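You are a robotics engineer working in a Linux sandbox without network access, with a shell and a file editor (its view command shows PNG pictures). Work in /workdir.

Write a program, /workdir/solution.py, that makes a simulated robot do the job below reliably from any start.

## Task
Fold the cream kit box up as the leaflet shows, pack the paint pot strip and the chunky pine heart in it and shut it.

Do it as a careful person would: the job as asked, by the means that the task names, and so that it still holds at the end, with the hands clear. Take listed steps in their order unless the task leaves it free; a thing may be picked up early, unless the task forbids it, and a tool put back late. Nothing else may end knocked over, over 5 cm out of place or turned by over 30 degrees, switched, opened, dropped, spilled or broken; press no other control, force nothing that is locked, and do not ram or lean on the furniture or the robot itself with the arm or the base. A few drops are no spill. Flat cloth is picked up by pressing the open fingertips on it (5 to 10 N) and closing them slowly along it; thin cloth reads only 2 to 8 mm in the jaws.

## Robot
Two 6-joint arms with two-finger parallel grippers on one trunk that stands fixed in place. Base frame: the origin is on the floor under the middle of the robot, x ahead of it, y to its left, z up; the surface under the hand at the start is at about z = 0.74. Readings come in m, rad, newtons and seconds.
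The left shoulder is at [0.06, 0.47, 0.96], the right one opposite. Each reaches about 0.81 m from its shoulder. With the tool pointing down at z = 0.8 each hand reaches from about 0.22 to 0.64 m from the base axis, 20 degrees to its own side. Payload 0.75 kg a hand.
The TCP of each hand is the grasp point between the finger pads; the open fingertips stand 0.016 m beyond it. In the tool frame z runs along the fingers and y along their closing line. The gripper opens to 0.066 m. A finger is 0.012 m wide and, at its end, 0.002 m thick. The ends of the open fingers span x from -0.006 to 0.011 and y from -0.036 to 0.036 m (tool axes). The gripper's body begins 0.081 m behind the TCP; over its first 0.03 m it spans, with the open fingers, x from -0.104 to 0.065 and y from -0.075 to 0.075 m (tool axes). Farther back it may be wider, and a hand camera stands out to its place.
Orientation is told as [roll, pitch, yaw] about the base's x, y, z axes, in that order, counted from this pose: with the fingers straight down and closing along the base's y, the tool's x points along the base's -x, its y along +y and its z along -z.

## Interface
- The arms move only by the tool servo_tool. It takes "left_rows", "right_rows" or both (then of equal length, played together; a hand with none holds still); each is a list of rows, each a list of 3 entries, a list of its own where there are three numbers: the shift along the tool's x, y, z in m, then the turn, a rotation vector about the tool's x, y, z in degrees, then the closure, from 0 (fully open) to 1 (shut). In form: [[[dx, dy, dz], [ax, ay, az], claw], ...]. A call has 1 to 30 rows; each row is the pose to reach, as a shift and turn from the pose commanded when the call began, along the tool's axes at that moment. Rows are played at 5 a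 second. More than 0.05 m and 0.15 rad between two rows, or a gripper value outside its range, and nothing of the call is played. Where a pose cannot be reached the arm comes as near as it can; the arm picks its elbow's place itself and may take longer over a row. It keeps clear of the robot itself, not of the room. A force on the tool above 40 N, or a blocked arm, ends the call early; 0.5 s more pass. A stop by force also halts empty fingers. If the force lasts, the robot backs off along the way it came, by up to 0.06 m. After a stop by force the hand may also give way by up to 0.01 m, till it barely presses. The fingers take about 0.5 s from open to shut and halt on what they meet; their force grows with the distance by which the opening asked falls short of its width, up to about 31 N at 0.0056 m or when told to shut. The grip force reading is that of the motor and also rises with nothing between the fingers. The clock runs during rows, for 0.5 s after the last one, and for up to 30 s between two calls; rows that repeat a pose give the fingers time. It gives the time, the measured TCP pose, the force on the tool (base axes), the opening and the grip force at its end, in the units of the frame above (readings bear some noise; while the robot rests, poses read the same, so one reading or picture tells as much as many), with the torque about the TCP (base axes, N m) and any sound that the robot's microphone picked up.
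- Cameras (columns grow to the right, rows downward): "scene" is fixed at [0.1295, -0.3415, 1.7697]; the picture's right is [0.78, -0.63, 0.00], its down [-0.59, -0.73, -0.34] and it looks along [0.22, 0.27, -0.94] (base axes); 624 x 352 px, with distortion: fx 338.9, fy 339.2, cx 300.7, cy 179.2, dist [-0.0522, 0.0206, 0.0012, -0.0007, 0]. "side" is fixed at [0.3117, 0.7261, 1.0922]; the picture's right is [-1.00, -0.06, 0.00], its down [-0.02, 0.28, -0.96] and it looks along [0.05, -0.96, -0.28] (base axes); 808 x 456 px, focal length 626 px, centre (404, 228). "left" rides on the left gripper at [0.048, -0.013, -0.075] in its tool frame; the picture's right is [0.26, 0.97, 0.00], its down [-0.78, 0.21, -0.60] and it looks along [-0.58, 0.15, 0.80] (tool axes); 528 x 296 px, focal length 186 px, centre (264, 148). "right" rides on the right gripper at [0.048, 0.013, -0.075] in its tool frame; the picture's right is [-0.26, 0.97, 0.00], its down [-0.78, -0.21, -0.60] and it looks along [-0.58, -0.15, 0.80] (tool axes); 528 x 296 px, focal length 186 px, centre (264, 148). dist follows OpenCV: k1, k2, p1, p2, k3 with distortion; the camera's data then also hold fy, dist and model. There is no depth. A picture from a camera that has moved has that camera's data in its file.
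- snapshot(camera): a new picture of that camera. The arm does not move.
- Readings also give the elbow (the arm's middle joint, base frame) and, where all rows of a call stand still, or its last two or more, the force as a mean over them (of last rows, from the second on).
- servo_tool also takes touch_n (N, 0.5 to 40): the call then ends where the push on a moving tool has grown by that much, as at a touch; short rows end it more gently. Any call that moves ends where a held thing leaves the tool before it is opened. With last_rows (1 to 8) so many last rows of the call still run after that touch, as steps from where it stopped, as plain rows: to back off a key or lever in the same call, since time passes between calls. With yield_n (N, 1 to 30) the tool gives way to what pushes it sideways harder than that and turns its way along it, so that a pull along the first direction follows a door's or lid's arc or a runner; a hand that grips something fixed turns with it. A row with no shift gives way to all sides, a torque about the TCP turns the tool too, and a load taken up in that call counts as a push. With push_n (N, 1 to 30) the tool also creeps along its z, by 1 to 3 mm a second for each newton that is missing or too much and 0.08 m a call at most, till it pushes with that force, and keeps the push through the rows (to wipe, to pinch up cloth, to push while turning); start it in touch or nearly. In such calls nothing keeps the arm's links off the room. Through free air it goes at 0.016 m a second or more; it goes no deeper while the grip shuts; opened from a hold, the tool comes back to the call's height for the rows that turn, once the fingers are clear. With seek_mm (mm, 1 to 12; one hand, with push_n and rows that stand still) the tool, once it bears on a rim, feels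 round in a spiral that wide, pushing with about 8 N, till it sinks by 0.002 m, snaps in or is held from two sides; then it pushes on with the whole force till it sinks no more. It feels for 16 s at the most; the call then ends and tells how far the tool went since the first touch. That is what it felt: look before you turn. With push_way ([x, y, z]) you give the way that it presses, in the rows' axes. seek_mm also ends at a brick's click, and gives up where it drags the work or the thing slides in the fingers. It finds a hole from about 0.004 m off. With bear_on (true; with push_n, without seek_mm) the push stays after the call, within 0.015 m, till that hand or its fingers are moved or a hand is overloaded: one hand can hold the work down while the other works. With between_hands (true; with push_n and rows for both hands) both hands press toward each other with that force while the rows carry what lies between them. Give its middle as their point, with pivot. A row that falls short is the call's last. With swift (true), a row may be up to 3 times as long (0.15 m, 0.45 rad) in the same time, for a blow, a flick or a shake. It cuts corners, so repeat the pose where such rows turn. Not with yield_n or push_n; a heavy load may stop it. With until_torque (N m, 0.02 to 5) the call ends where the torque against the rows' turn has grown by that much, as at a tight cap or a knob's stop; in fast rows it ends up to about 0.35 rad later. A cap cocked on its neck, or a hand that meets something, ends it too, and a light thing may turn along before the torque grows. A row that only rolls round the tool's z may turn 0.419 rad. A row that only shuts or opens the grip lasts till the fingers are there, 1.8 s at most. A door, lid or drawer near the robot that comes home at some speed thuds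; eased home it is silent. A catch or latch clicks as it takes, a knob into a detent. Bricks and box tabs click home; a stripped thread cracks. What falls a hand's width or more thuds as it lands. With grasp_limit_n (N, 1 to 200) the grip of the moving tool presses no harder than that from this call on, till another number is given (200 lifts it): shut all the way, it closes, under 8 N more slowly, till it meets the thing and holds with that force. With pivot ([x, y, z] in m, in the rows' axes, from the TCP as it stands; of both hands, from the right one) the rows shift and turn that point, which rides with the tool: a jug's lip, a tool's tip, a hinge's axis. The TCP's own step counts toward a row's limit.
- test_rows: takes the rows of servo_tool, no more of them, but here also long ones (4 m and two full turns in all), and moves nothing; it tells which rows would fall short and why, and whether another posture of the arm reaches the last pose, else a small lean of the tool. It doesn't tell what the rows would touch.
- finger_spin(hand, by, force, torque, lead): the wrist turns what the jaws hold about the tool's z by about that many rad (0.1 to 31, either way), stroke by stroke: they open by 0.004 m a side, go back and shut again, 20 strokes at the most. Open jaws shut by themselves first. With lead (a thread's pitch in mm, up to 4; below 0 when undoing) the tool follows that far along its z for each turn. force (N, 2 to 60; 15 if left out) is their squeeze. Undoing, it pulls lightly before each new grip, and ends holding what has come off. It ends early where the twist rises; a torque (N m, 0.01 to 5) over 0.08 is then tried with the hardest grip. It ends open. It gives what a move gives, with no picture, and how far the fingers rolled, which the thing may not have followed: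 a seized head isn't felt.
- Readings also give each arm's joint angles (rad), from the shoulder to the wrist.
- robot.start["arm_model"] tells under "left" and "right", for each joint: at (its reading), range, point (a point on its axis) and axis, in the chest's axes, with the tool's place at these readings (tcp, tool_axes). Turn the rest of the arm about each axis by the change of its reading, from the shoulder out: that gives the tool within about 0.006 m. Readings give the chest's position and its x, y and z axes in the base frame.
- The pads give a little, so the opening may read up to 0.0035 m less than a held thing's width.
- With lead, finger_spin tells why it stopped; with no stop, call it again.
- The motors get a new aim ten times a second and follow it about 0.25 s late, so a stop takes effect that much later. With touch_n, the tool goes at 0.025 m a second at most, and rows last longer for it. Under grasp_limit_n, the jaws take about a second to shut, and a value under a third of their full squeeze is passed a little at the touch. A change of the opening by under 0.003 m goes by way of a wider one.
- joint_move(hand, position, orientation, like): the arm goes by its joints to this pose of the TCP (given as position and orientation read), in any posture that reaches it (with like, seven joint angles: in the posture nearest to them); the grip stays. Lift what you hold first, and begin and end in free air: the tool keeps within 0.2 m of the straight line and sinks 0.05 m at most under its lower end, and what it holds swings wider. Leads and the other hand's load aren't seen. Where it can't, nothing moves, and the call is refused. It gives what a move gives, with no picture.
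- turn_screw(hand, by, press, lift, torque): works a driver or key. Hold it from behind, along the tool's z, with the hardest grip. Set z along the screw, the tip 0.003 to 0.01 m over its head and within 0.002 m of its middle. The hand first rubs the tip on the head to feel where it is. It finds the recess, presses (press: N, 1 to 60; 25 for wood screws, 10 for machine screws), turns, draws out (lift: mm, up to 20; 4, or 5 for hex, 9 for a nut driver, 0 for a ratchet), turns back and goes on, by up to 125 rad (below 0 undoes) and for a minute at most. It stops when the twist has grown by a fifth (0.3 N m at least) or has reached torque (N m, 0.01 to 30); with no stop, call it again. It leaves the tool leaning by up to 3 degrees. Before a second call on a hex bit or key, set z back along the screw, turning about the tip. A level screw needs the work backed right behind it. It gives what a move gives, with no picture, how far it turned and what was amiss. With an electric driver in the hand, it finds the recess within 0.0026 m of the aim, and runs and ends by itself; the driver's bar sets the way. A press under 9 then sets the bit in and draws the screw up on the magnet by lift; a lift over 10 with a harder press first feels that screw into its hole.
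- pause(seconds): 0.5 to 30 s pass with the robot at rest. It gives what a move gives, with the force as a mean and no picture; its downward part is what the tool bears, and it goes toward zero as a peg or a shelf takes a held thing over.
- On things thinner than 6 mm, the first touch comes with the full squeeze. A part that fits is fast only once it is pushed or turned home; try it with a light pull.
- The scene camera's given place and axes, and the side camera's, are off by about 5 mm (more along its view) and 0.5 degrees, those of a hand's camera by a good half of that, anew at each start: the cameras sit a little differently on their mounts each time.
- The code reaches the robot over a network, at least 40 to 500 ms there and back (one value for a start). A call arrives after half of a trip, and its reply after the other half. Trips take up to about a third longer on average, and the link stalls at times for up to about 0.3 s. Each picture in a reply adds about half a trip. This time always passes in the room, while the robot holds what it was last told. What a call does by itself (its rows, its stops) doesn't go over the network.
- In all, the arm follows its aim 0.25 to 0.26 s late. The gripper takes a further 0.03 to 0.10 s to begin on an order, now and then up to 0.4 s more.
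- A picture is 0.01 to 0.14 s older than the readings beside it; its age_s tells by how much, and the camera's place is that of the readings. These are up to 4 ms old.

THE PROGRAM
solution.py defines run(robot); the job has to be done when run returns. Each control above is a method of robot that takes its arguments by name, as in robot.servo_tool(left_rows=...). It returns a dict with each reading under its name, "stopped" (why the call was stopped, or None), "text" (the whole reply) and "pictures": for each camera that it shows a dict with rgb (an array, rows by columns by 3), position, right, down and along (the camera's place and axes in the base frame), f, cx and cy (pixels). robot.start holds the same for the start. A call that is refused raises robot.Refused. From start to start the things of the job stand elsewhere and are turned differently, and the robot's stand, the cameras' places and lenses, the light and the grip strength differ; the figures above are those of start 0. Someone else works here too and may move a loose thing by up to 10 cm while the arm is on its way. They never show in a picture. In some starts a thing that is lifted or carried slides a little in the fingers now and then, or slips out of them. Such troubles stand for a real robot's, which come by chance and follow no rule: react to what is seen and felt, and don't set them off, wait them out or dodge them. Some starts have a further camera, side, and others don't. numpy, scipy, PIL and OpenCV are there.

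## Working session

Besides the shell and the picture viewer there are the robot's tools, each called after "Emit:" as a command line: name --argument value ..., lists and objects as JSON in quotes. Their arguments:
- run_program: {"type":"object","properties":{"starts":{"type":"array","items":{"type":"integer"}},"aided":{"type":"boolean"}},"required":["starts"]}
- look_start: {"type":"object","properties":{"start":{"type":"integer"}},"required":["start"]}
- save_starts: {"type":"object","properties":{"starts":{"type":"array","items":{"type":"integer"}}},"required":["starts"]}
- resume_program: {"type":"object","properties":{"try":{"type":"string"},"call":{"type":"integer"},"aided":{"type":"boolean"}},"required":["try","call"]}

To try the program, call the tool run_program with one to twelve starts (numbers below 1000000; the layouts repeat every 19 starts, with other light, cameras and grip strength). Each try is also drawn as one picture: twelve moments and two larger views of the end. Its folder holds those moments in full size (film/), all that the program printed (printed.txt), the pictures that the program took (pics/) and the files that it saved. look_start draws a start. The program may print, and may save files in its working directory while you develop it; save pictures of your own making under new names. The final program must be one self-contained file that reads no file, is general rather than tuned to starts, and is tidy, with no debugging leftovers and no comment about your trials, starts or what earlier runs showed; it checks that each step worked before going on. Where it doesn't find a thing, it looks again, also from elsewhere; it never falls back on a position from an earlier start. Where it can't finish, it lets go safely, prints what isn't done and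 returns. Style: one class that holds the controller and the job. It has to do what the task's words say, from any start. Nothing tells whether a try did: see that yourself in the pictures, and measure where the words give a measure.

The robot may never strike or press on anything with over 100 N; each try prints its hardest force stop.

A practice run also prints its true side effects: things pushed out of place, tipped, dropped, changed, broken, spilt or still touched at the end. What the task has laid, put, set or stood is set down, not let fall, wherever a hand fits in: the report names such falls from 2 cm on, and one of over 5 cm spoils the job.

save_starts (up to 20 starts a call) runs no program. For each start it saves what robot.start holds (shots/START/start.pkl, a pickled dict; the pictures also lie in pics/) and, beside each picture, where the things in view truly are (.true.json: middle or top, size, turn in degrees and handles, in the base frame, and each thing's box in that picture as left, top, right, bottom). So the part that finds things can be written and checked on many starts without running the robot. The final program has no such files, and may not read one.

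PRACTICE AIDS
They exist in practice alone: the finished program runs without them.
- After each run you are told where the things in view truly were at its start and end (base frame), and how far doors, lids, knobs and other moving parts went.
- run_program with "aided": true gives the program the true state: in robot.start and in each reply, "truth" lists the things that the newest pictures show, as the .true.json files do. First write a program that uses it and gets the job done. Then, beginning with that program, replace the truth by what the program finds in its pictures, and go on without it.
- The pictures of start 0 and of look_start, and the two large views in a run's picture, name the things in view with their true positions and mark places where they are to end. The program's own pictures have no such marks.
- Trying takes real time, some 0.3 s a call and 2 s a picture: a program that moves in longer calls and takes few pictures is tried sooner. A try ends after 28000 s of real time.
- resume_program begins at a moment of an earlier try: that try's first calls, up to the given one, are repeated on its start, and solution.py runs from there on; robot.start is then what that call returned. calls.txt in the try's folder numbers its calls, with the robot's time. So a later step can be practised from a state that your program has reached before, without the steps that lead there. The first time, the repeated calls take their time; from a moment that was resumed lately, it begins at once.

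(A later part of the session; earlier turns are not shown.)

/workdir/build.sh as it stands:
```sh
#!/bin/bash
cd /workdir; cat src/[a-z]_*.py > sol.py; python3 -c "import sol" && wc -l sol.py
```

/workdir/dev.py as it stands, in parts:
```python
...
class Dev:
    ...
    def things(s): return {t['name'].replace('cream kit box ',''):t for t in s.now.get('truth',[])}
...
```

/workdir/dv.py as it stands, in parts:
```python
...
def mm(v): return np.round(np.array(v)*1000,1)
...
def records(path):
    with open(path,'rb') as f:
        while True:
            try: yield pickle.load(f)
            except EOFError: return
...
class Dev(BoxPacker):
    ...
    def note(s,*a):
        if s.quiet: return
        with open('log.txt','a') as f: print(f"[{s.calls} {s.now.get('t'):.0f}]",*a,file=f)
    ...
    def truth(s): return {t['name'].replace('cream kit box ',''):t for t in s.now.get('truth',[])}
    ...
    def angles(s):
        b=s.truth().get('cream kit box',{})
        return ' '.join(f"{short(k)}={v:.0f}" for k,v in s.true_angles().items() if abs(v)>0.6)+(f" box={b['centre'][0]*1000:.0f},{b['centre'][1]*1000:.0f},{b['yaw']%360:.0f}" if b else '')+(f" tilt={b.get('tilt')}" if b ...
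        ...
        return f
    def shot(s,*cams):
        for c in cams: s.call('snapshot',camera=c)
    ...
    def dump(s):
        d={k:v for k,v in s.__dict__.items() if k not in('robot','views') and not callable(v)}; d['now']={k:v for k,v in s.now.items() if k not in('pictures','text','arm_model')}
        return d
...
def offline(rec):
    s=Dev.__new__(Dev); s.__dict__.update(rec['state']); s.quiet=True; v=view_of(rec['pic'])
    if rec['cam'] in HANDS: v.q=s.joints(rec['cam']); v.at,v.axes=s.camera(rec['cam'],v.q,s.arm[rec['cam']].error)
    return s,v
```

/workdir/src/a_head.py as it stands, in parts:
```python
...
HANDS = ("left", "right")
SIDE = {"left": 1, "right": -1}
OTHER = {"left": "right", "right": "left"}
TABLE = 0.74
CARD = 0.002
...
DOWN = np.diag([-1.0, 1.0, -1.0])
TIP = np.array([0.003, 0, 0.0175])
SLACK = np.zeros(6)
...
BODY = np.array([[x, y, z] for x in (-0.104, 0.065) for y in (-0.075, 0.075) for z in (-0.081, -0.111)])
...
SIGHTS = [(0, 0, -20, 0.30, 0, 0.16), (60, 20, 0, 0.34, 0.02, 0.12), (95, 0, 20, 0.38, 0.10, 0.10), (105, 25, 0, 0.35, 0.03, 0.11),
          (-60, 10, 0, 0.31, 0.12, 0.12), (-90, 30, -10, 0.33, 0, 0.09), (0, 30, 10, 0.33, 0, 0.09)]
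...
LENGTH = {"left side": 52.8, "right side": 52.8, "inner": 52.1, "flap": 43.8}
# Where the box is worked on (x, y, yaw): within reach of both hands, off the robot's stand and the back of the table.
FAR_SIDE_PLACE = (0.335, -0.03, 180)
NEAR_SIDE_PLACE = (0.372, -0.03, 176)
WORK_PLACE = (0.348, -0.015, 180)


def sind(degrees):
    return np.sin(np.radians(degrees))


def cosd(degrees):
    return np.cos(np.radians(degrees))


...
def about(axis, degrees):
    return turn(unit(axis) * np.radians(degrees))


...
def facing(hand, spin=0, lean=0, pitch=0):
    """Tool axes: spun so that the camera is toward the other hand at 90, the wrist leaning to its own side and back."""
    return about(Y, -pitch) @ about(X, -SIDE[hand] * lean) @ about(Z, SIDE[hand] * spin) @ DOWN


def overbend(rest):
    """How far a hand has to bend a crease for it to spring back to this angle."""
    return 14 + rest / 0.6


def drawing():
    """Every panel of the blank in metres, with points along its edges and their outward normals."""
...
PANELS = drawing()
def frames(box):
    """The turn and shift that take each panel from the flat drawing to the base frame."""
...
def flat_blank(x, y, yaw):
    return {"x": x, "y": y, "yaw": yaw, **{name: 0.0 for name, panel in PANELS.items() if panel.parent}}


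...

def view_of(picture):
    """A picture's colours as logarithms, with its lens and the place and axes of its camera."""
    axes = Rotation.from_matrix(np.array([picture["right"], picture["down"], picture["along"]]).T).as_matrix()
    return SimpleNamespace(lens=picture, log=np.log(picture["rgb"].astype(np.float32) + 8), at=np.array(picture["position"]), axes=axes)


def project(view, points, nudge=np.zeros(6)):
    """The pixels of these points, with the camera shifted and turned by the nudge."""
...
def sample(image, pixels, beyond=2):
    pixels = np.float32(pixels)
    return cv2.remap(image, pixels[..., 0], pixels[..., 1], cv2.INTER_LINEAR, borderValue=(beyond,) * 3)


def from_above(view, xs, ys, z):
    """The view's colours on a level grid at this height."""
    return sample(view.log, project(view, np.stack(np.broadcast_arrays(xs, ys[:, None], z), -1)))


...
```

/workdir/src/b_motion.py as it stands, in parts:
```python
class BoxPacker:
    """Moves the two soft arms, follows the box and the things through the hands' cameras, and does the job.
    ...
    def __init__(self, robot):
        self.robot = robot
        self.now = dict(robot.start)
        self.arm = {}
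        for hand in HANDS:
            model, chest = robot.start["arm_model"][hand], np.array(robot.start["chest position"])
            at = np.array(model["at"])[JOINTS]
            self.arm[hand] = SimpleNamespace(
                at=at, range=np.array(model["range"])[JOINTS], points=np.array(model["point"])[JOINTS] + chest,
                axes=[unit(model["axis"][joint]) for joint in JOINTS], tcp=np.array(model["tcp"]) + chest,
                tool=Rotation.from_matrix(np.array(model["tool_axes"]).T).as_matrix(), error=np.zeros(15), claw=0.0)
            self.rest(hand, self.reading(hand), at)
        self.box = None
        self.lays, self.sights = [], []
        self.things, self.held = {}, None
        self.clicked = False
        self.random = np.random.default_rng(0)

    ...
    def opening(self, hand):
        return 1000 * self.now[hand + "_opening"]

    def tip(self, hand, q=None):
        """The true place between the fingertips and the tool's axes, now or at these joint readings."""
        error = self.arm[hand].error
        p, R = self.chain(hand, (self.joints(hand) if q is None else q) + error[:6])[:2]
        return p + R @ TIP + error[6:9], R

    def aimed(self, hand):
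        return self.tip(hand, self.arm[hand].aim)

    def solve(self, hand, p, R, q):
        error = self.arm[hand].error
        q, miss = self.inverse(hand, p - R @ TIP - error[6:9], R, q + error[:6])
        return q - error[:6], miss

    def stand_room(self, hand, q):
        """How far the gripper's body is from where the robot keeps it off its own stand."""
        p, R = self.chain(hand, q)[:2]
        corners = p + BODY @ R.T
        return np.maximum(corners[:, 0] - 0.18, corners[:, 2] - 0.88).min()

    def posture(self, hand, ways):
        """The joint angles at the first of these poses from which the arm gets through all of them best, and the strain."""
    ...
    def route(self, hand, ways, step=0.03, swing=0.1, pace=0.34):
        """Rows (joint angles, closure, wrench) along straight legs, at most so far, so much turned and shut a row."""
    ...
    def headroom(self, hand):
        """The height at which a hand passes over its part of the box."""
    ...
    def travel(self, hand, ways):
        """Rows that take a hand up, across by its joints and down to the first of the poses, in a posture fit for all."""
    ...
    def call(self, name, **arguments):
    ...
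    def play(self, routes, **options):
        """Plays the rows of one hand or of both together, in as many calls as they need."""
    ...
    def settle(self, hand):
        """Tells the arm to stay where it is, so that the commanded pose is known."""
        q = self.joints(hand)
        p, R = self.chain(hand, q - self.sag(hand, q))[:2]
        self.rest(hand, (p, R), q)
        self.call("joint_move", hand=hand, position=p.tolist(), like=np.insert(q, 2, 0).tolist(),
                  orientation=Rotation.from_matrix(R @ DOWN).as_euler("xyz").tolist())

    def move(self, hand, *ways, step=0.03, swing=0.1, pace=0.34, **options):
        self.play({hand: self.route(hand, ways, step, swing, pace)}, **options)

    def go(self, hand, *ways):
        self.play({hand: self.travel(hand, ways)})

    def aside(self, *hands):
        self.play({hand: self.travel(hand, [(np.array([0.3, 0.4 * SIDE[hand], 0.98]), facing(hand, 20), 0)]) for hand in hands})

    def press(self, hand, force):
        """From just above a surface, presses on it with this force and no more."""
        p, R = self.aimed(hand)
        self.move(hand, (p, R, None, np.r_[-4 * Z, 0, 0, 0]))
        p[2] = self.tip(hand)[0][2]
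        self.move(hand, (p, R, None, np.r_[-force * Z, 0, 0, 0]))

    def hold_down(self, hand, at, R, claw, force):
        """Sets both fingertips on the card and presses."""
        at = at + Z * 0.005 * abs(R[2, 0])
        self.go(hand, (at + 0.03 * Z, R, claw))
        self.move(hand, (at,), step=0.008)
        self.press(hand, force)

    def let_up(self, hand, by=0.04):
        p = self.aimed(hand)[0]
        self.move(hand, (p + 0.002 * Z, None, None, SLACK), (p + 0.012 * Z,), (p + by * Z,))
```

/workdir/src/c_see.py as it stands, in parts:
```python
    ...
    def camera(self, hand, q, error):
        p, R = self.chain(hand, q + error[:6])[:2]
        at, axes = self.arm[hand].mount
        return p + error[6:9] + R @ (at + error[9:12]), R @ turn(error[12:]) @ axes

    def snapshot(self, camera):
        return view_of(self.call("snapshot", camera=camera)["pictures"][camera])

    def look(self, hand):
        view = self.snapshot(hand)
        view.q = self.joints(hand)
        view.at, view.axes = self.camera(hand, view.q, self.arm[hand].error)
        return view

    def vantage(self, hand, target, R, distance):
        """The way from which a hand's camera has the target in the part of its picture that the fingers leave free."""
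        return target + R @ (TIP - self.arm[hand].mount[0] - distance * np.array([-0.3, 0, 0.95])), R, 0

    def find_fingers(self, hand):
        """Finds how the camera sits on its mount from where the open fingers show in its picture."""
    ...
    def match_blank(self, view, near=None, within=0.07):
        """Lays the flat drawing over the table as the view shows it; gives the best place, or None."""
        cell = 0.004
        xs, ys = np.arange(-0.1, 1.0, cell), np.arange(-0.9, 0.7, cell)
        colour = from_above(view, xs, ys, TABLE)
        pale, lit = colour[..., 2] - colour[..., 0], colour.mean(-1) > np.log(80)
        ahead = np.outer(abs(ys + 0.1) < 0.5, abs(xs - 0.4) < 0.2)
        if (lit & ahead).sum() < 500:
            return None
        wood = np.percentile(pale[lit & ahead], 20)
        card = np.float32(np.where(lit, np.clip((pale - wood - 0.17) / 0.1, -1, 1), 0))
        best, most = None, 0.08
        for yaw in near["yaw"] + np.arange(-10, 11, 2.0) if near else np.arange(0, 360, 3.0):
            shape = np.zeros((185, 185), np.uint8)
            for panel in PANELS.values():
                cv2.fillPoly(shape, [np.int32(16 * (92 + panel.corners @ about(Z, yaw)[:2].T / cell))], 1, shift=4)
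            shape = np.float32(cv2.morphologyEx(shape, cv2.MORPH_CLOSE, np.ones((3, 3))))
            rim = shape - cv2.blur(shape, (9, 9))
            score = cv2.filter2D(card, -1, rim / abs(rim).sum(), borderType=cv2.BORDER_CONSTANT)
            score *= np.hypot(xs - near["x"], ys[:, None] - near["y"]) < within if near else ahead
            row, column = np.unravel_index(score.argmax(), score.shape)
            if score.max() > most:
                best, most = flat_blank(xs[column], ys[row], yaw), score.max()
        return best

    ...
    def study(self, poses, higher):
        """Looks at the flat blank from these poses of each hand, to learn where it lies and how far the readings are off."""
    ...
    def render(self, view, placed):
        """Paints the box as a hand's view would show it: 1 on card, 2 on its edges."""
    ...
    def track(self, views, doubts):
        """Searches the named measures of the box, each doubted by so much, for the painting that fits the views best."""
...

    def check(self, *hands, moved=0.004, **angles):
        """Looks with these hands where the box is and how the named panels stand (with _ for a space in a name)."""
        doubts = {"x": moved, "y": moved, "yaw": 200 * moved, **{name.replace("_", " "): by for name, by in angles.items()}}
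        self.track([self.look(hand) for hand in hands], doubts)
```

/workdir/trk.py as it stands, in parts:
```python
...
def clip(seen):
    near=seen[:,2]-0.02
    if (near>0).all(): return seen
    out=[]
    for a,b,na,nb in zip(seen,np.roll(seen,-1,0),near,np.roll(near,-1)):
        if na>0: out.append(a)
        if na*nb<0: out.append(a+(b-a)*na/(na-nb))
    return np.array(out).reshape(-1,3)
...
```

```bash
cd /workdir/src; python3 - <<'E'
s=open('c_see.py').read()
a=s.index('    def check(self')
s=s[:a]+'''    def check(self, *hands, moved=0.004, **angles):
        """Looks with these hands where the box is and how the named panels stand, doubting each by so many degrees."""
        self.track([self.look(hand) for hand in hands], {"x": moved, "y": moved, "yaw": 200 * moved, **angles})

    def overlook(self, hand):
        """The way from which a hand sees the whole box from its own side."""
        distance = 0.28 + 1.15 * max(self.headroom(hand) - TABLE - 0.16, 0)
        return self.vantage(hand, self.spot(0, 20 - 60 * SIDE[hand]), facing(hand, 0, 25), distance)

    def survey(self, moved=0.006, **angles):
        """Looks at the box from both sides."""
        self.play({hand: self.travel(hand, [self.overlook(hand)]) for hand in HANDS})
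        self.check(*HANDS, moved=moved, **angles)

    def spot(self, x, y, z=0):
        """The place of a point given in mm along the box's floor and above it."""
        R, t = frames(self.box)["floor"]
        return t + R @ np.array([x, y, z + 1]) / 1000

    def upright(self, hand, spin=0, lean=0, pitch=0):
        return about(Z, self.box["yaw"] - 180) @ facing(hand, spin, lean, pitch)

'''
open('c_see.py','w').write(s)
s=open('a_head.py').read()
s=s.replace("FAR_SIDE_PLACE = (0.335, -0.03, 180)","FAR_SIDE_PLACE = (0.32, -0.03, 180)")
s=s.replace('''WORK_PLACE = (0.348, -0.015, 180)
''','''WORK_PLACE = (0.348, -0.015, 180)
# The table is kept clear for that up to this x and y.
WORK_ROOM = (0.5, 0.22)
''')
s=s.replace('''def view_of(picture):''','''def arc(x, y, radius, first, last, bright=-1):
    """Points on an arc in mm, each with the way toward its brighter side: inward, or outward with bright 1."""
    way = np.array([(cosd(angle), sind(angle)) for angle in np.linspace(first, last, 16)])
    return np.c_[[x, y] + radius * way, bright * way]


def heart_outline():
    lobe = arc(13.8, 10, 15, -43, 150)
    half = np.vstack([lobe, np.linspace(np.r_[1.5, -23.5, lobe[0, 2:]], lobe[0], 10, endpoint=False)])
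    return np.vstack([half, half * [-1, 1, -1, 1]])


# Of each thing, in mm: the edges of its top, its height, the mix of colours in which they show best, the grips on it
# (x, y, heading of the closing line, how far askew that is), its width in them, and its place in the box.
THINGS = {
    "paint pot strip": SimpleNamespace(
        edges=np.vstack([arc(x, 0, radius, 0, 337.5, bright) for x in (-42, -14, 14, 42) for radius, bright in ((13, -1), (9.3, 1))]),
        height=24, colours=(0.3, 0.3, 0.4), wooden=False, grips=[(0, 0, 90 + by, abs(by)) for by in (0, -15, 15, -30, 30)],
        width=25, packed=(0, 30, 90)),
    "pine heart": SimpleNamespace(
        edges=heart_outline(), height=20, colours=(1, 0, 0), wooden=True, grips=[(-7, 2.9, -46.2, 0), (7, 2.9, 46.2, 0)],
        width=49, packed=(0, -22, 0))}


def view_of(picture):''')
s=s.replace('''def from_above(view, xs, ys, z):
    """The view's colours on a level grid at this height."""
    return sample(view.log, project(view, np.stack(np.broadcast_arrays(xs, ys[:, None], z), -1)))
''','''def level_grid(xs, ys, z):
    return np.stack(np.broadcast_arrays(xs, ys[:, None], z), -1)


def wood_in(view):
    """Tells for each pixel whether it has the colour of the table."""
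    log = cv2.GaussianBlur(view.log, (0, 0), 1)
    light, pale = log.mean(2), log[..., 2] - log[..., 0]
    pale = pale - np.percentile(pale[light >= min(np.log(90), np.median(light))], 12)
    return np.float32((light > np.log(60)) & (pale > -0.3) & (pale < 0.27))
''')
open('a_head.py','w').write(s)
s=open('c_see.py').read()
s=s.replace("colour = from_above(view, xs, ys, TABLE)","colour = sample(view.log, project(view, level_grid(xs, ys, TABLE)))")
open('c_see.py','w').write(s)
E
cat > d_things.py <<'E'
    # ---- The strip and the heart ----

    def match_thing(self, view, name, middle, reach, cell=0.002, yaws=np.arange(0, 360, 8)):
        """Lays a thing's edges over the table around a place; gives the best place (x, y, yaw) and how well they fit there."""
        thing, half = THINGS[name], int(0.06 / cell)
        xs, ys = [at + np.arange(-reach - 0.06, reach + 0.06, cell) for at in middle[:2]]
        pixels = project(view, level_grid(xs, ys, TABLE + thing.height / 1000))
        colour = sample(view.log, pixels)
        shade = cv2.GaussianBlur(colour @ np.float32(thing.colours), (0, 0), 0.0016 / cell)
        slope = np.stack([cv2.Sobel(shade, -1, 1 - k, k) for k in (0, 1)], -1) / (8000 * cell)
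        lit = cv2.erode(np.uint8(colour.max(-1) > np.log(60)), np.ones((5, 5)))
        slope *= lit[..., None] / np.sqrt((slope ** 2).sum(-1, keepdims=True) + 0.012 ** 2)
        slope -= 0.7 * cv2.GaussianBlur(slope, (0, 0), 0.008 / cell)
        weight = np.outer(abs(ys - middle[1]) <= reach, abs(xs - middle[0]) <= reach)
        if thing.wooden:
            weight = weight * cv2.blur(sample(wood_in(view), pixels, 0), (half // 2, half // 2)) ** 2
        found = []
        for yaw in yaws:
            R, shape = about(Z, yaw)[:2, :2], np.zeros((2 * half + 1, 2 * half + 1, 2), np.float32)
            columns, rows = np.rint(thing.edges[:, :2] @ R.T / (1000 * cell)).astype(int).T + half
            np.add.at(shape, (rows, columns), thing.edges[:, 2:] @ R.T / len(rows))
            fit = weight * sum(cv2.filter2D(slope[..., k], -1, shape[..., k], borderType=cv2.BORDER_CONSTANT) for k in (0, 1))
            row, column = np.unravel_index(fit.argmax(), fit.shape)
            found.append((np.array([xs[column], ys[row], yaw]), fit.max()))
        return max(found, key=lambda pair: pair[1])

    def spy(self, view, name, middle, reach):
        """The exact place of a thing in a close view, or None."""
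        rough = self.match_thing(view, name, middle, reach)[0]
        place, fit = self.match_thing(view, name, rough, 0.006, 0.001, rough[2] + np.arange(-12, 13, 2))
        return place if fit > 0.58 else None

    def look_at(self, hand, at, distance):
        """Looks at a place on the table from the side of the hand's shoulder."""
        away = (np.r_[at[:2], 0] - self.arm[hand].points[0]) * [1, 1, 0]
        pitch = np.clip(130 * (np.linalg.norm(away) - 0.35), 0, 40)
        R = about(Z, np.degrees(np.arctan2(away[1], away[0]))) @ facing(hand, 0, 0, pitch)
        way = self.vantage(hand, np.r_[at[:2], TABLE], R, distance)
        way[0][0], way[0][2] = max(way[0][0], 0.27), max(way[0][2], self.headroom(hand))
        if SIDE[hand] * self.aimed(OTHER[hand])[0][1] > -0.3:
            self.aside(OTHER[hand])
        self.go(hand, way)
        return self.look(hand)

    def hand_for(self, at):
        return "left" if np.linalg.norm(at[:2] - self.arm["left"].points[0, :2]) < 0.73 or at[1] > 0 else "right"

    def guesses(self, name):
        """Places where a thing may be: where it was seen last, then what wider views from several places show."""
        if name in self.things:
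            yield self.things[name]
        self.aside(*HANDS)
        self.scene = self.snapshot("scene")
        yield self.match_thing(self.scene, name, (0.5, 0.12), 0.3)[0]
        for hand, x, y in (("left", 0.34, 0.15), ("left", 0.5, 0.2), ("left", 0.62, 0.1), ("right", 0.45, -0.1), ("left", 0.35, 0.35)):
            place, fit = self.match_thing(self.look_at(hand, np.array([x, y]), 0.33), name, (x, y), 0.25)
            if fit > 0.45:
                yield place

    def find(self, name):
        """Finds a thing and has a close look at it."""
        for guess in self.guesses(name):
            for _ in range(3):
                self.close_view = self.look_at(self.hand_for(guess), guess, 0.22)
                place = self.spy(self.close_view, name, guess, 0.12)
                if place is None:
                    break
                if np.linalg.norm((place - guess)[:2]) < 0.025:
                    self.things[name] = place
                    return
                guess = place
        self.things.pop(name, None)
        raise RuntimeError(f"the {name} is nowhere to be seen")

    def outline(self, name, place):
        return THINGS[name].edges[:, :2] @ about(Z, place[2])[:2, :2].T / 1000 + place[:2]

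    def clutter(self, name, views):
        """Gives a test of how many points aren't seen to be free: of the other thing, and of all that isn't table or box."""
        maps = [(view, np.maximum(wood_in(view), self.render(view, frames(self.box)) > 0)) for view in views]
        others = [self.outline(other, place) for other, place in self.things.items() if other != name]

        def test(points, room):
            free = np.max([sample(image, project(view, points)[None], 0)[0] for view, image in maps], 0)
            near = [np.linalg.norm(points[:, None, :2] - other, axis=2).min() for other in others]
            return 1 - free.mean() + (min(near, default=1) < room)
        return test

    def holding(self, at, heading, tilt):
        """The pose in which the fingers, tilted about their closing line, hold something that stands at a place."""
        R = about(Z, heading - 90) @ about(Y, tilt) @ DOWN
        return np.r_[at[:2], TABLE + 0.013 + 0.005 * abs(sind(tilt))] + R[:, 2] * 0.007 / cosd(tilt), R

    def in_reach(self, hand, ways):
        shoulder = self.arm[hand].points[0]
        for p, R in ways:
            if np.linalg.norm((p - 0.2 * R[:, 2] - shoulder)[:2]) > 0.6 or (p + (BODY - TIP) @ R.T)[:, 2].min() < TABLE + 0.022:
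                return False
        return self.posture(hand, ways)[1] < 1.5

    def grips(self, name, steepest):
        """The grips on a thing, the best first: the place held, heading and tilt, and where the thing's middle is from it."""
        thing, place, found = THINGS[name], self.things[name], []
        clutter = self.clutter(name, [self.close_view, self.scene])
        feet = np.array([[x, sign * (thing.width / 2000 + y), 0] for x in (-0.008, 0.008) for y in (0.01, 0.02) for sign in (-1, 1)])
        for x, y, heading, askew in thing.grips:
            at = place[:2] + about(Z, place[2])[:2, :2] @ [x / 1000, y / 1000]
            for flip in (0, 180):
                for tilt in range(-steepest, steepest + 1, 8):
                    p, R = self.holding(at, place[2] + heading + flip, tilt)
                    cost = abs(tilt) / 40 + askew / 20 + 4 * clutter(p + feet @ R.T, 0.006) + 2 * clutter(p + (BODY - TIP) @ R.T, 0)
                    found.append((cost, SimpleNamespace(at=at, heading=place[2] + heading + flip, tilt=tilt, place=place)))
        return [grip for _, grip in sorted(found, key=lambda pair: pair[0])]

    def passage(self, grip, at, heading, floor):
        """The poses that carry a thing from its grip to a new place, as low as may be."""
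        spin, poses = (heading - grip.heading + 180) % 360 - 180, []
        for t in np.linspace(0, 1, 7):
            p, R = self.holding(grip.at + (at - grip.at) * t, grip.heading + spin * t, grip.tilt)
            over_box = self.box["front"] > 10 and np.linalg.norm((p - self.spot(0, 0))[:2]) < 0.22
            poses.append((p + Z * (0.072 if over_box else 0.036), R))
        p, R = self.holding(at, heading, grip.tilt)
        return [self.holding(grip.at, grip.heading, grip.tilt)] + poses + [(p + Z * floor, R)]

    def plan(self, name, hands, targets, steepest, floor=0.0):
        """The first hand, grip and passage that bring a thing to one of the targets (place held, heading), or None."""
        grips = self.grips(name, steepest)
        for hand in hands:
            for grip in grips:
                p, R = self.holding(grip.at, grip.heading, grip.tilt)
                if self.in_reach(hand, [(p, R), (p + 0.04 * Z, R)]):
                    for at, heading in targets(grip):
                        poses = self.passage(grip, at, heading, floor)
                        if self.in_reach(hand, poses[-1:]) and self.in_reach(hand, poses):
                            return hand, grip, poses
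        return None

    def plan_packing(self, name, box):
        x, y, heading = THINGS[name].packed
        R, t = frames(box)["floor"]
        at = (t + R @ [x / 1000, y / 1000, 0])[:2]
        return self.plan(name, ["left"], lambda grip: [(at, box["yaw"] + heading + flip) for flip in (0, 180)], 24, CARD)

    def carried_to(self, grip, at, heading):
        """Where a thing ends whose grip is brought to this place and heading."""
        spin = heading - grip.heading
        return np.r_[at + about(Z, spin)[:2, :2] @ (grip.place[:2] - grip.at), grip.place[2] + spin]

    def in_the_way(self, name, place):
        return (self.outline(name, place) < WORK_ROOM).all(1).any()

    def plan_parking(self, name):
        """Plans to put a thing on bare table, if possible beside the work place and near the left arm."""
        clutter = self.clutter(name, [self.scene])
        ring = np.array([[cosd(angle), sind(angle)] for angle in range(0, 360, 60)])

        def targets(grip):
            found = []
            for at in level_grid(np.arange(0.29, 0.52, 0.02), np.arange(-0.06, 0.43, 0.02), 0)[..., :2].reshape(-1, 2):
                for heading in range(0, 180, 45):
                    place = self.carried_to(grip, at, heading)
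                    room = (self.outline(name, place)[::8, None] + 0.018 * ring).reshape(-1, 2)
                    cost = 20 * clutter(np.c_[room, np.full(len(room), TABLE)], 0.022)
                    if cost < 2:
                        found.append((cost + self.in_the_way(name, place) + 4 * np.linalg.norm(at - [0.3, 0.27]), at, heading))
            return [(at, heading + flip) for _, at, heading in sorted(found, key=lambda each: each[0]) for flip in (0, 180)]
        return self.plan(name, HANDS, targets, 48)

    def carry(self, name, hand, grip, poses):
        """Picks a thing up, carries it through the poses and sets it down; tells whether it was still where it had been seen."""
        thing, (p, R), (end, end_axes) = THINGS[name], poses[0], poses[-1]
        claw = max(1 - (thing.width + 26) / 66, 0)
        if SIDE[hand] * self.aimed(OTHER[hand])[0][1] > -0.3:
            self.aside(OTHER[hand])
        self.go(hand, (p + 0.085 * Z - 0.02 * R[:, 2], R, 0), *poses)
        place = self.spy(self.look(hand), name, grip.place, 0.02)
        if place is None or np.linalg.norm((place - grip.place)[:2]) > 0.012:
            return False
        p = p + np.r_[(place - grip.place)[:2], 0]
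        self.move(hand, (p + 0.03 * Z, R, claw), (p,), step=0.015)
        self.move(hand, (p, R, 1), pace=0.15)
        try:
            if abs(self.opening(hand) - thing.width) > 9:
                raise RuntimeError(f"the fingers missed the {name}")
            self.held = hand, p, R
            self.move(hand, (p + 0.012 * Z,), *poses[1:-1], (end + 0.012 * Z, end_axes), step=0.02)
            self.things[name] = self.carried_to(grip, end[:2], np.degrees(np.arctan2(end_axes[1, 1], end_axes[0, 1])))
            self.move(hand, (end + 0.001 * Z,), step=0.004)
            self.press(hand, 4)
            self.held = None
        finally:
            self.put_back()
            self.release(hand, 14)
            self.move(hand, (self.aimed(hand)[0] + 0.08 * Z,), step=0.02)
        return True

    def put_back(self):
        """Sets a thing that is still in the fingers down where it was taken from."""
        if self.held:
            (hand, p, R), self.held = self.held, None
            if self.opening(hand) > 10:
                self.move(hand, (np.r_[self.aimed(hand)[0][:2], p[2] + 0.072], None, None, SLACK), (p + 0.072 * Z, R), (p + 0.012 * Z,))
                self.move(hand, (p,), step=0.004)

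    def release(self, hand, by):
        """Opens the fingers by so many mm from where they are."""
        self.arm[hand].claw = np.clip(1 - (self.opening(hand) + 2) / 66, 0, 1)
        self.move(hand, (None, None, max(self.arm[hand].claw - by / 66, 0), SLACK), pace=0.07)

    def park(self):
        """Takes both things off the work place, to where the left hand can fetch them for the box."""
        self.scene = self.snapshot("scene")
        for name in THINGS:
            self.find(name)
        for name in sorted(THINGS, key=lambda name: -self.things[name][1]):
            for _ in range(6):
                self.find(name)
                if not self.in_the_way(name, self.things[name]) and self.plan_packing(name, flat_blank(*WORK_PLACE)):
                    break
                self.aside(*HANDS)
                self.scene = self.snapshot("scene")
                plan = self.plan_parking(name)
                if not plan:
                    raise RuntimeError(f"there is no way to move the {name}")
                self.carry(name, *plan)
            else:
                raise RuntimeError(f"the {name} is still in the way")

    def packed(self, name):
        """Whether a thing lies on the box's floor, clear of where the wings and the flap go."""
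        R, t = frames(self.box)["floor"]
        inside = (self.outline(name, self.things[name]) - t[:2]) @ R[:2, :2]
        return (abs(inside - [0, 0.007]) < 0.069).all()

    def pack(self):
        for name in THINGS:
            for _ in range(5):
                self.find(name)
                if self.packed(name):
                    break
                plan = self.plan_packing(name, self.box) or self.plan_parking(name)
                if not plan:
                    raise RuntimeError(f"there is no way to pack the {name}")
                self.carry(name, *plan)
            else:
                raise RuntimeError(f"the {name} is not in the box")

E
cat > e_fold.py <<'E'
    # ---- Laying the box out ----

    def find_blank(self):
        """Finds the flat blank from above, or else through the right hand's camera."""
        self.aside(*HANDS)
        self.scene = self.snapshot("scene")
        self.box = self.match_blank(self.scene)
        for y in (-0.2, -0.05, -0.35):
            if not self.box:
                self.go("right", self.vantage("right", np.array([0.4, y, TABLE]), facing("right"), 0.36))
                self.box = self.match_blank(self.look("right"))
        if not self.box:
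            raise RuntimeError("the box is nowhere to be seen")

    def learn_arms(self):
        self.find_blank()
        self.study(SIGHTS[:5], 0.04)

    def drag(self, hand, x, y, yaw):
        """Slides the box, which the hand presses down, to a place."""
        (p, R), spin = self.tip(hand), about(Z, yaw - self.box["yaw"])
        goal = np.array([x, y, 0]) + spin @ (p - [self.box["x"], self.box["y"], 0])
        aim = np.r_[goal[:2], self.aimed(hand)[0][2]]
        for _ in range(4):
            self.move(hand, (aim, spin @ R), step=0.012, swing=0.05)
            miss = (goal - self.tip(hand)[0]) * [1, 1, 0]
            if np.linalg.norm(miss) < 0.003:
                break
            aim = aim + miss * min(1, 0.015 / np.linalg.norm(miss))
        self.move(hand, (np.r_[self.tip(hand)[0][:2], aim[2]],))
        self.box.update(x=x, y=y, yaw=yaw)

    def off(self, x, y, yaw):
        """How far the box's middle, or its end by being turned, is from a place."""
        return max(abs(x - self.box["x"]), abs(y - self.box["y"]), 0.003 * abs(yaw - self.box["yaw"]))

    def shift(self, place, within=0.008):
        """Brings the open box to a place with two fingertips on its floor."""
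        for _ in range(4):
            if self.off(*place) < within:
                return
            self.hold_down("right", self.spot(0, 35), self.upright("right"), 0, 10)
            if abs(place[1] - self.box["y"]) > 0.05:
                self.drag("right", place[0], self.box["y"], place[2])
            self.drag("right", *place)
            self.let_up("right")
            self.go("right", self.overlook("right"))
            self.check("right", moved=0.01)
        raise RuntimeError("the box doesn't slide into place")

    def lay_out(self):
        self.find_blank()
        self.go("right", self.overlook("right"))
        self.check("right", moved=0.012)
        self.shift(FAR_SIDE_PLACE)
        self.study(SIGHTS, 0)

    # ---- Bending a panel up off the table ----

    def crease(self, name, along, R):
        """Gives the ways of a hand that closes across a crease of the flat drawing, so many mm along it.

        A way is told by one fingertip (-1 the inner, 1 the outer, 0 their middle): how far out from the crease and above
        the card it is, the gap, the tilt toward the box, and how hard that fingertip presses down and pulls inward."""
        panel, (B, t) = PANELS[name], frames(self.box)["floor"]
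        out = B @ panel.way
        origin = t + B @ (panel.at + along / 1000 * abs(panel.axis)) + Z * (CARD / 2 + 0.005 * abs(R[2, 0]))

        def way(finger, u, z, gap=66, tilt=0, force=0, pull=0):
            lever, push = (cosd(tilt) * out + sind(tilt) * Z) * finger * gap / 2000, -force * Z - pull * out
            return origin + (u * out + z * Z) / 1000 - lever, about(np.cross(out, Z), tilt) @ R, 1 - gap / 66, np.r_[push, np.cross(lever, push)]
        return way

    def felt(self, hand, name):
        """Where the inner fingertip is, in mm out from a panel's crease and above the card, and the gap."""
        panel, (B, t), (p, R) = PANELS[name], frames(self.box)["floor"], self.tip(hand)
        out = B @ panel.way
        at = 1000 * (p - t - B @ panel.at) - R[:, 1] * np.sign(R[:, 1] @ out) * self.opening(hand) / 2
        return at @ out, at[2] - 1, self.opening(hand)

    def straddle(self, hand, name, along, inside, gap, tilt, top, force):
        """Sets one fingertip on the card, so many mm inside a crease, with the other one beyond the panel's edge."""
        def course(spin):
            way = self.crease(name, along, self.upright(hand, spin))
            return [way(-1, 3 - inside, 70, gap, tilt)] + [way(-1, -inside, 0, 60, t) for t in np.linspace(tilt, top, 4)]

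        spin = min((90, -90) if PANELS[name].way[0] else (0, 180), key=lambda spin: self.posture(hand, course(spin))[1])
        self.go(hand, *course(spin))
        self.check(hand, moved=0.003, **{name: 2})
        way = self.crease(name, along, self.upright(hand, spin))
        rows = self.route(hand, [way(-1, 3 - inside, z, gap, tilt) for z in (25, 10)], 0.02)
        rows += [self.route(hand, [way(-1, -inside, z, gap, tilt, f)])[-1] for z, f in ((5, 0), (1, 0), (0, force / 2), (0, force))]
        self.play({hand: rows})
        return way

    def let_go(self, hand, name, way, tilt, expected):
        """Lifts the hand off a bent panel and looks how that has come to rest."""
        u, z, gap = self.felt(hand, name)
        self.arm[hand].claw = 1 - gap / 66
        self.move(hand, way(-1, u, z + 3, gap, tilt), way(-1, u, z + 12, min(gap + 10, 66), tilt - 5), pace=0.2)
        self.move(hand, way(-1, u + 6, 80, 66, 0), grasp_limit_n=200)
        self.box[name] = expected
        self.check(hand, moved=0.006, **{name: 12})

    def pinch(self, hand, name, along, flat):
        """Pinches a low panel between a fingertip pressed on the card and one at its edge, and tilts it up about the first."""
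        length, angle, top, force = LENGTH[name], 0 if flat else max(self.box[name], 3), 38, 17
        inside = 5 if flat else 61 - length * cosd(angle)
        tilt = -2 if flat else -1 if angle < 8 else 0
        way = self.straddle(hand, name, along, inside, min(66, length + inside + 6), tilt, top, force)
        u, z, _ = self.felt(hand, name)
        p, R, _, load = way(-1, u, z, length * cosd(angle) - u, tilt, force, 3)
        if flat:
            for tight in (2.5, 5.7):
                self.move(hand, (p, R, 1 - (length - u - tight) / 66, load), pace=0.07)
                if self.now[hand + "_grip_force"] > 4:
                    break
        else:
            self.play({hand: [(self.solve(hand, p, R, self.arm[hand].aim)[0], 1, load)] * 4}, grasp_limit_n=5)
        u, z, gap = self.felt(hand, name)
        ways = []
        for t in np.arange(tilt + 1, top, 1.5 if flat else 2.5):
            wider = np.sqrt(length ** 2 - (length * sind(angle) - u * sind(t)) ** 2) - u * cosd(t) - length * cosd(angle) + u
            p, R, _, load = way(-1, u, z + 2 * sind(t), gap + (0 if flat else wider), t, force, 3)
            ways.append((p, R, None, load))
        self.move(hand, *ways)
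        self.let_go(hand, name, way, top, 10 if flat else 20 + 0.7 * angle)

    def sweep(self, hand, name, along, angle, force):
        """Holds the card with one fingertip and closes the other one, tilted, over a raised panel to fold it far over."""
        length, top = LENGTH[name], 24
        way = self.straddle(hand, name, along, min(62 - length * cosd(self.box[name]), 0.95 * length), 66, 2, top, force)
        u, z, _ = self.felt(hand, name)
        z += 2 * sind(top)
        angle = min(angle, 87 + top + np.degrees(np.arcsin(min(-u * cosd(top) / length, 1))))
        gap = (z * cosd(angle) - u * sind(angle)) / sind(angle - top) - 1
        self.move(hand, *[way(-1, u, z, min(0.65 * length - u * cosd(t), 62), t, force, 3) for t in np.linspace(2, top, 3)],
                  way(-1, u, z, gap, top, force, 3), pace=0.08)
        self.let_go(hand, name, way, top, 0.6 * (angle - 22))

    def lift(self, hand, name, along, least, place=None):
        """Pinches a panel up, again and again, till it stands at this angle by itself."""
        flat = False
        for _ in range(10):
            if self.box[name] >= least:
                return
            if place:
                self.shift(place, 0.012)
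            flat = self.box[name] < 8 and not flat
            self.pinch(hand, name, along, flat)
        raise RuntimeError(f"the {name} doesn't come up")

    def bend(self, hand, name, along, rest, angle, force, place=None):
        """Bends a panel up off the table, and over to this angle till it comes to rest as steep as asked."""
        for sweeps in range(6):
            self.lift(hand, name, along, 40, place)
            if self.box[name] > rest + 2 - 2 * sweeps:
                return
            if place:
                self.shift(place, 0.014)
            self.sweep(hand, name, along, angle, force)
        raise RuntimeError(f"the {name} doesn't stay up")

    # ---- The tray ----

    def fold_sides(self):
        self.aside("left")
        self.bend("right", "left side", 55, 85, 162, 18, FAR_SIDE_PLACE)
        x, y, yaw = NEAR_SIDE_PLACE
        room = min(self.stand_room("right", self.posture("right", [(np.array([x - 0.108, y - 0.05, TABLE]), R)])[0])
                   for R in (about(Z, yaw - 180) @ facing("right", spin) for spin in (90, -90)))
        self.bend("right", "right side", 55, 85, 162, 18, (x + np.clip(0.01 - room, -0.012, 0.02), y, yaw))

    def hold_flat(self, hand):
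        """Holds the box by the wall that still lies flat on the hand's own side."""
        self.hold_down(hand, self.spot(0, -118 * SIDE[hand]), self.upright(hand, 90, 15), 0.6, 10)

    def fold_ear(self, hand, name, rest):
        """Takes an ear by its top edge and turns it about its crease."""
        panel, side = PANELS[name], PANELS[PANELS[name].parent]

        def way(angle, flip, up=0, gap=0):
            B, t = frames({**self.box, name: angle})[name]
            top, across = B @ side.way, flip * B[:, 2]
            R = np.array([np.cross(top, across), across, -top]).T
            return t + B @ (side.at + side.way * (41 + up) / 1000 + panel.way * 0.113) + 0.003 * R[:, 0], R, 1 - gap / 66

        def course(flip):
            return [way(self.box[name], flip, 45, 40)] + [way(angle, flip) for angle in np.linspace(self.box[name], overbend(rest), 12)]

        flip = min((1, -1), key=lambda flip: self.posture(hand, course(flip))[1] + max(-R[0, 0] for _, R, _ in course(flip)))
        self.go(hand, *course(flip))
        self.check(hand, **{name: 4, panel.parent: 3})
        self.move(hand, way(self.box[name], flip, 0, 40), step=0.02)
        self.move(hand, way(self.box[name], flip), pace=0.15)
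        if self.opening(hand) > 0.5:
            self.move(hand, *course(flip)[2:], swing=0.13)
            self.move(hand, *[way(angle, flip) for angle in np.linspace(overbend(rest), rest, 6)[1:]], swing=0.13)
            self.box[name] = rest - 4
        self.move(hand, way(self.box[name], flip, 0, 30), way(self.box[name], flip, 60, 66), pace=0.15)
        self.check(hand, **{name: 15, panel.parent: 3})

    def fold_ears(self):
        self.shift(WORK_PLACE, 0.012)
        for hand, end, rest in (("right", "back", 93), ("left", "front", 90)):
            ears = [name for name in (f"left {end} ear", f"right {end} ear") if self.box[name] < 78]
            if ears:
                self.hold_flat(OTHER[hand])
                for name in ears:
                    for _ in range(3):
                        self.fold_ear(hand, name, rest)
                        if self.box[name] > 78:
                            break
                    else:
                        raise RuntimeError(f"the {name} doesn't stay in")
                self.let_up(OTHER[hand])

    def raise_front(self):
        """Lifts the front wall by the inner wall, which stands up from its end."""
        way = self.crease("front", 0, self.upright("left"))
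        self.go("left", way(0, 60, 35, 40))
        self.move("left", way(0, 58.3, 35, 0), pace=0.15)
        if self.opening("left") < 0.5:
            raise RuntimeError("the fingers missed the inner wall")
        self.move("left", *[way(0, 58.3 * cosd(a) - 36 * sind(a / 4), 58.3 * sind(a) + 36 * cosd(a / 4) - 1, 0, a / 4)
                            for a in np.linspace(0, 66, 9)[1:]])
        self.move("left", way(0, 30, 88, 50, 10), way(0, 35, 110, 66), pace=0.15)
        self.box.update(front=27, inner=65)
        self.check("left", moved=0.002, front=10, inner=10)

    def roll_front(self):
        """One pad scoops the front wall upright; then the other finger rolls the inner wall over and down against it."""
        way = self.crease("front", 0, self.upright("left"))
        first = max(self.box["front"] - 15, 12)
        u, z = 47 * cosd(first), 47 * sind(first)
        self.move("left", way(-1, 50, 110, 66, -45), way(1, u + 45, z + 45, 66, -45), way(1, u, z, 66, -45), step=0.02)
        self.move("left", *[way(1, 48 * cosd(a), 48 * sind(a), 66, -45) for a in np.linspace(first + 8, 90, 8)])
        for low, u, z in ((46, 31, 74), (36, 34, 59), (28, 36, 47), (22, 36, 33), (20, 34, 24)):
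            self.move("left", way(1, 1, low, np.hypot(u + 1, z - low), -np.degrees(np.arctan2(z - low, u + 1))), pace=0.1, step=0.008)
        self.move("left", way(1, 1, 24, 5), pace=0.1, step=0.008)
        self.box.update(front=90, ridge=55, inner=120)

    def lock_front(self):
        """The left fingers keep the double wall together while the right ones press its top, till the tabs click home."""
        way, R = self.crease("front", -50, self.upright("left")), self.upright("right", 55, 15, 20)
        self.move("left", self.crease("front", 0, self.upright("left"))(1, 1, 24, 24), way(1, 1, 24, 24), pace=0.1, step=0.012)
        self.move("left", way(1, 1, 24, 5), pace=0.1)
        self.let_up("right", 0.07)
        self.move("right", (self.spot(52, -30, 75), R, 1), (self.spot(52, -77, 70),))
        self.move("right", (self.spot(52, -77, 60),), step=0.005)
        for gap in (8, 4.9, 10):
            self.move("left", way(1, 1, 24, 14), pace=0.05)
            self.move("left", way(1, 1, 24, gap), pace=0.05)
            for force in (10, 22):
                self.move("right", (self.spot(52, -77, 53), R, 1, np.r_[-force * Z, 0, 0, 0]))
            if not self.clicked:
                self.call("pause", seconds=2)
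            self.move("right", (self.spot(52, -77, 60), R, 1, SLACK))
            if self.clicked:
                break
        self.move("right", (self.spot(60, -30, 90),))
        self.move("left", way(1, 6, 24, 34), pace=0.1)
        self.move("left", way(1, 12, 24, 34), way(1, 12, 90, 34))

    def fold_front(self):
        if not self.clicked:
            self.shift(WORK_PLACE, 0.025)
            if self.box["front"] < 15 and self.box["inner"] < 62:
                self.hold_flat("right")
                self.bend("left", "inner", 0, 74, 145, 13)
                self.let_up("right")
            self.hold_down("right", self.spot(0, 50), self.upright("right", 0, 15), 0.6, 12)
            self.go("left", self.crease("front", 0, self.upright("left"))(0, 50, 110, 66))
            self.check("left", inner=4, front=3)
            if self.box["front"] < 15:
                self.raise_front()
            self.roll_front()
            self.lock_front()
        if not self.clicked:
            self.box.update(front=52, ridge=35, inner=75)
            raise RuntimeError("the inner wall's tabs didn't click")
        self.box.update({name: 89 for name in PANELS if "side" in name or "front" in name}, ridge=90, inner=90)
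        self.survey()

    # ---- The lid ----

    def hold_tray(self):
        """Holds the tray down by its floor, at the work place."""
        self.hold_down("left", self.spot(0, -20), self.upright("left", 90, 30), 0.1, 8)
        if self.off(*WORK_PLACE) > 0.008:
            self.drag("left", *WORK_PLACE)
        self.press("left", 15)

    def by_edge(self, name, x, y, angles, gap=0, up=0, flip=1, slant=0):
        """The way in which the fingers come along the lid from its far end and take a panel at a point of the drawing."""
        B, t = frames({**self.box, **angles})[name]
        R = about(B[:, 2], -slant) @ np.array([flip * B[:, 0], flip * B[:, 2], -B[:, 1]]).T
        return t + B @ np.array([x, y, 0]) / 1000 - R[:, 2] * up / 1000, R, 1 - gap / 66

    def by_flap(self, angles, gap=0, up=0):
        return self.by_edge("flap", 0, 316, dict(zip(("back", "lid", "flap"), angles)), gap, up)

    def lid_angles(self):
        return self.box["back"], self.box["lid"], self.box["flap"]

    def take_flap(self):
        """Takes the flap by its end: from the table by getting a finger under it, or else along it."""
        if self.box["back"] + self.box["lid"] < 12:
            self.box.update(back=0, lid=0)
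            self.lift("right", "flap", 0, 13)
            self.box.update(lid=3, flap=32)
            (p, R, claw), out = self.by_flap(self.lid_angles(), 52), 0.018 * frames(self.box)["floor"][0][:, 1]
            self.go("right", (p + out + 0.02 * Z, R, claw))
            self.move("right", (p + out,), (p,), step=0.008)
        else:
            self.go("right", self.by_flap(self.lid_angles(), 50, 40))
            self.check("right", moved=0.002, back=4, lid=5, flap=5)
            self.move("right", self.by_flap(self.lid_angles(), 50), step=0.02)
        self.move("right", self.by_flap(self.lid_angles()), pace=0.15)
        if self.opening("right") < 0.5:
            raise RuntimeError("the fingers missed the flap")

    def lead_lid(self, *stops):
        """Leads the back wall, the lid and the flap by the flap through these sets of their angles, and lets go at the last."""
        for stop in stops:
            first = np.array(self.lid_angles())
            self.move("right", *map(self.by_flap, np.linspace(first, stop, int(abs(stop - first).max() / 10) + 2)[1:]))
            if self.opening("right") < 0.5:
                raise RuntimeError("the flap slipped out of the fingers")
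            self.box.update(zip(("back", "lid", "flap"), stop))
        self.move("right", self.by_flap(stops[-1], 50), self.by_flap(stops[-1], 66, 50), pace=0.15)

    def raise_lid(self):
        self.take_flap()
        self.lead_lid((0, 60, 10), (0, 105, -15), (45, 60, -15), (85, 36, -26), (35, 45, 0))
        self.check("right", moved=0.002, back=6, lid=6, flap=10)

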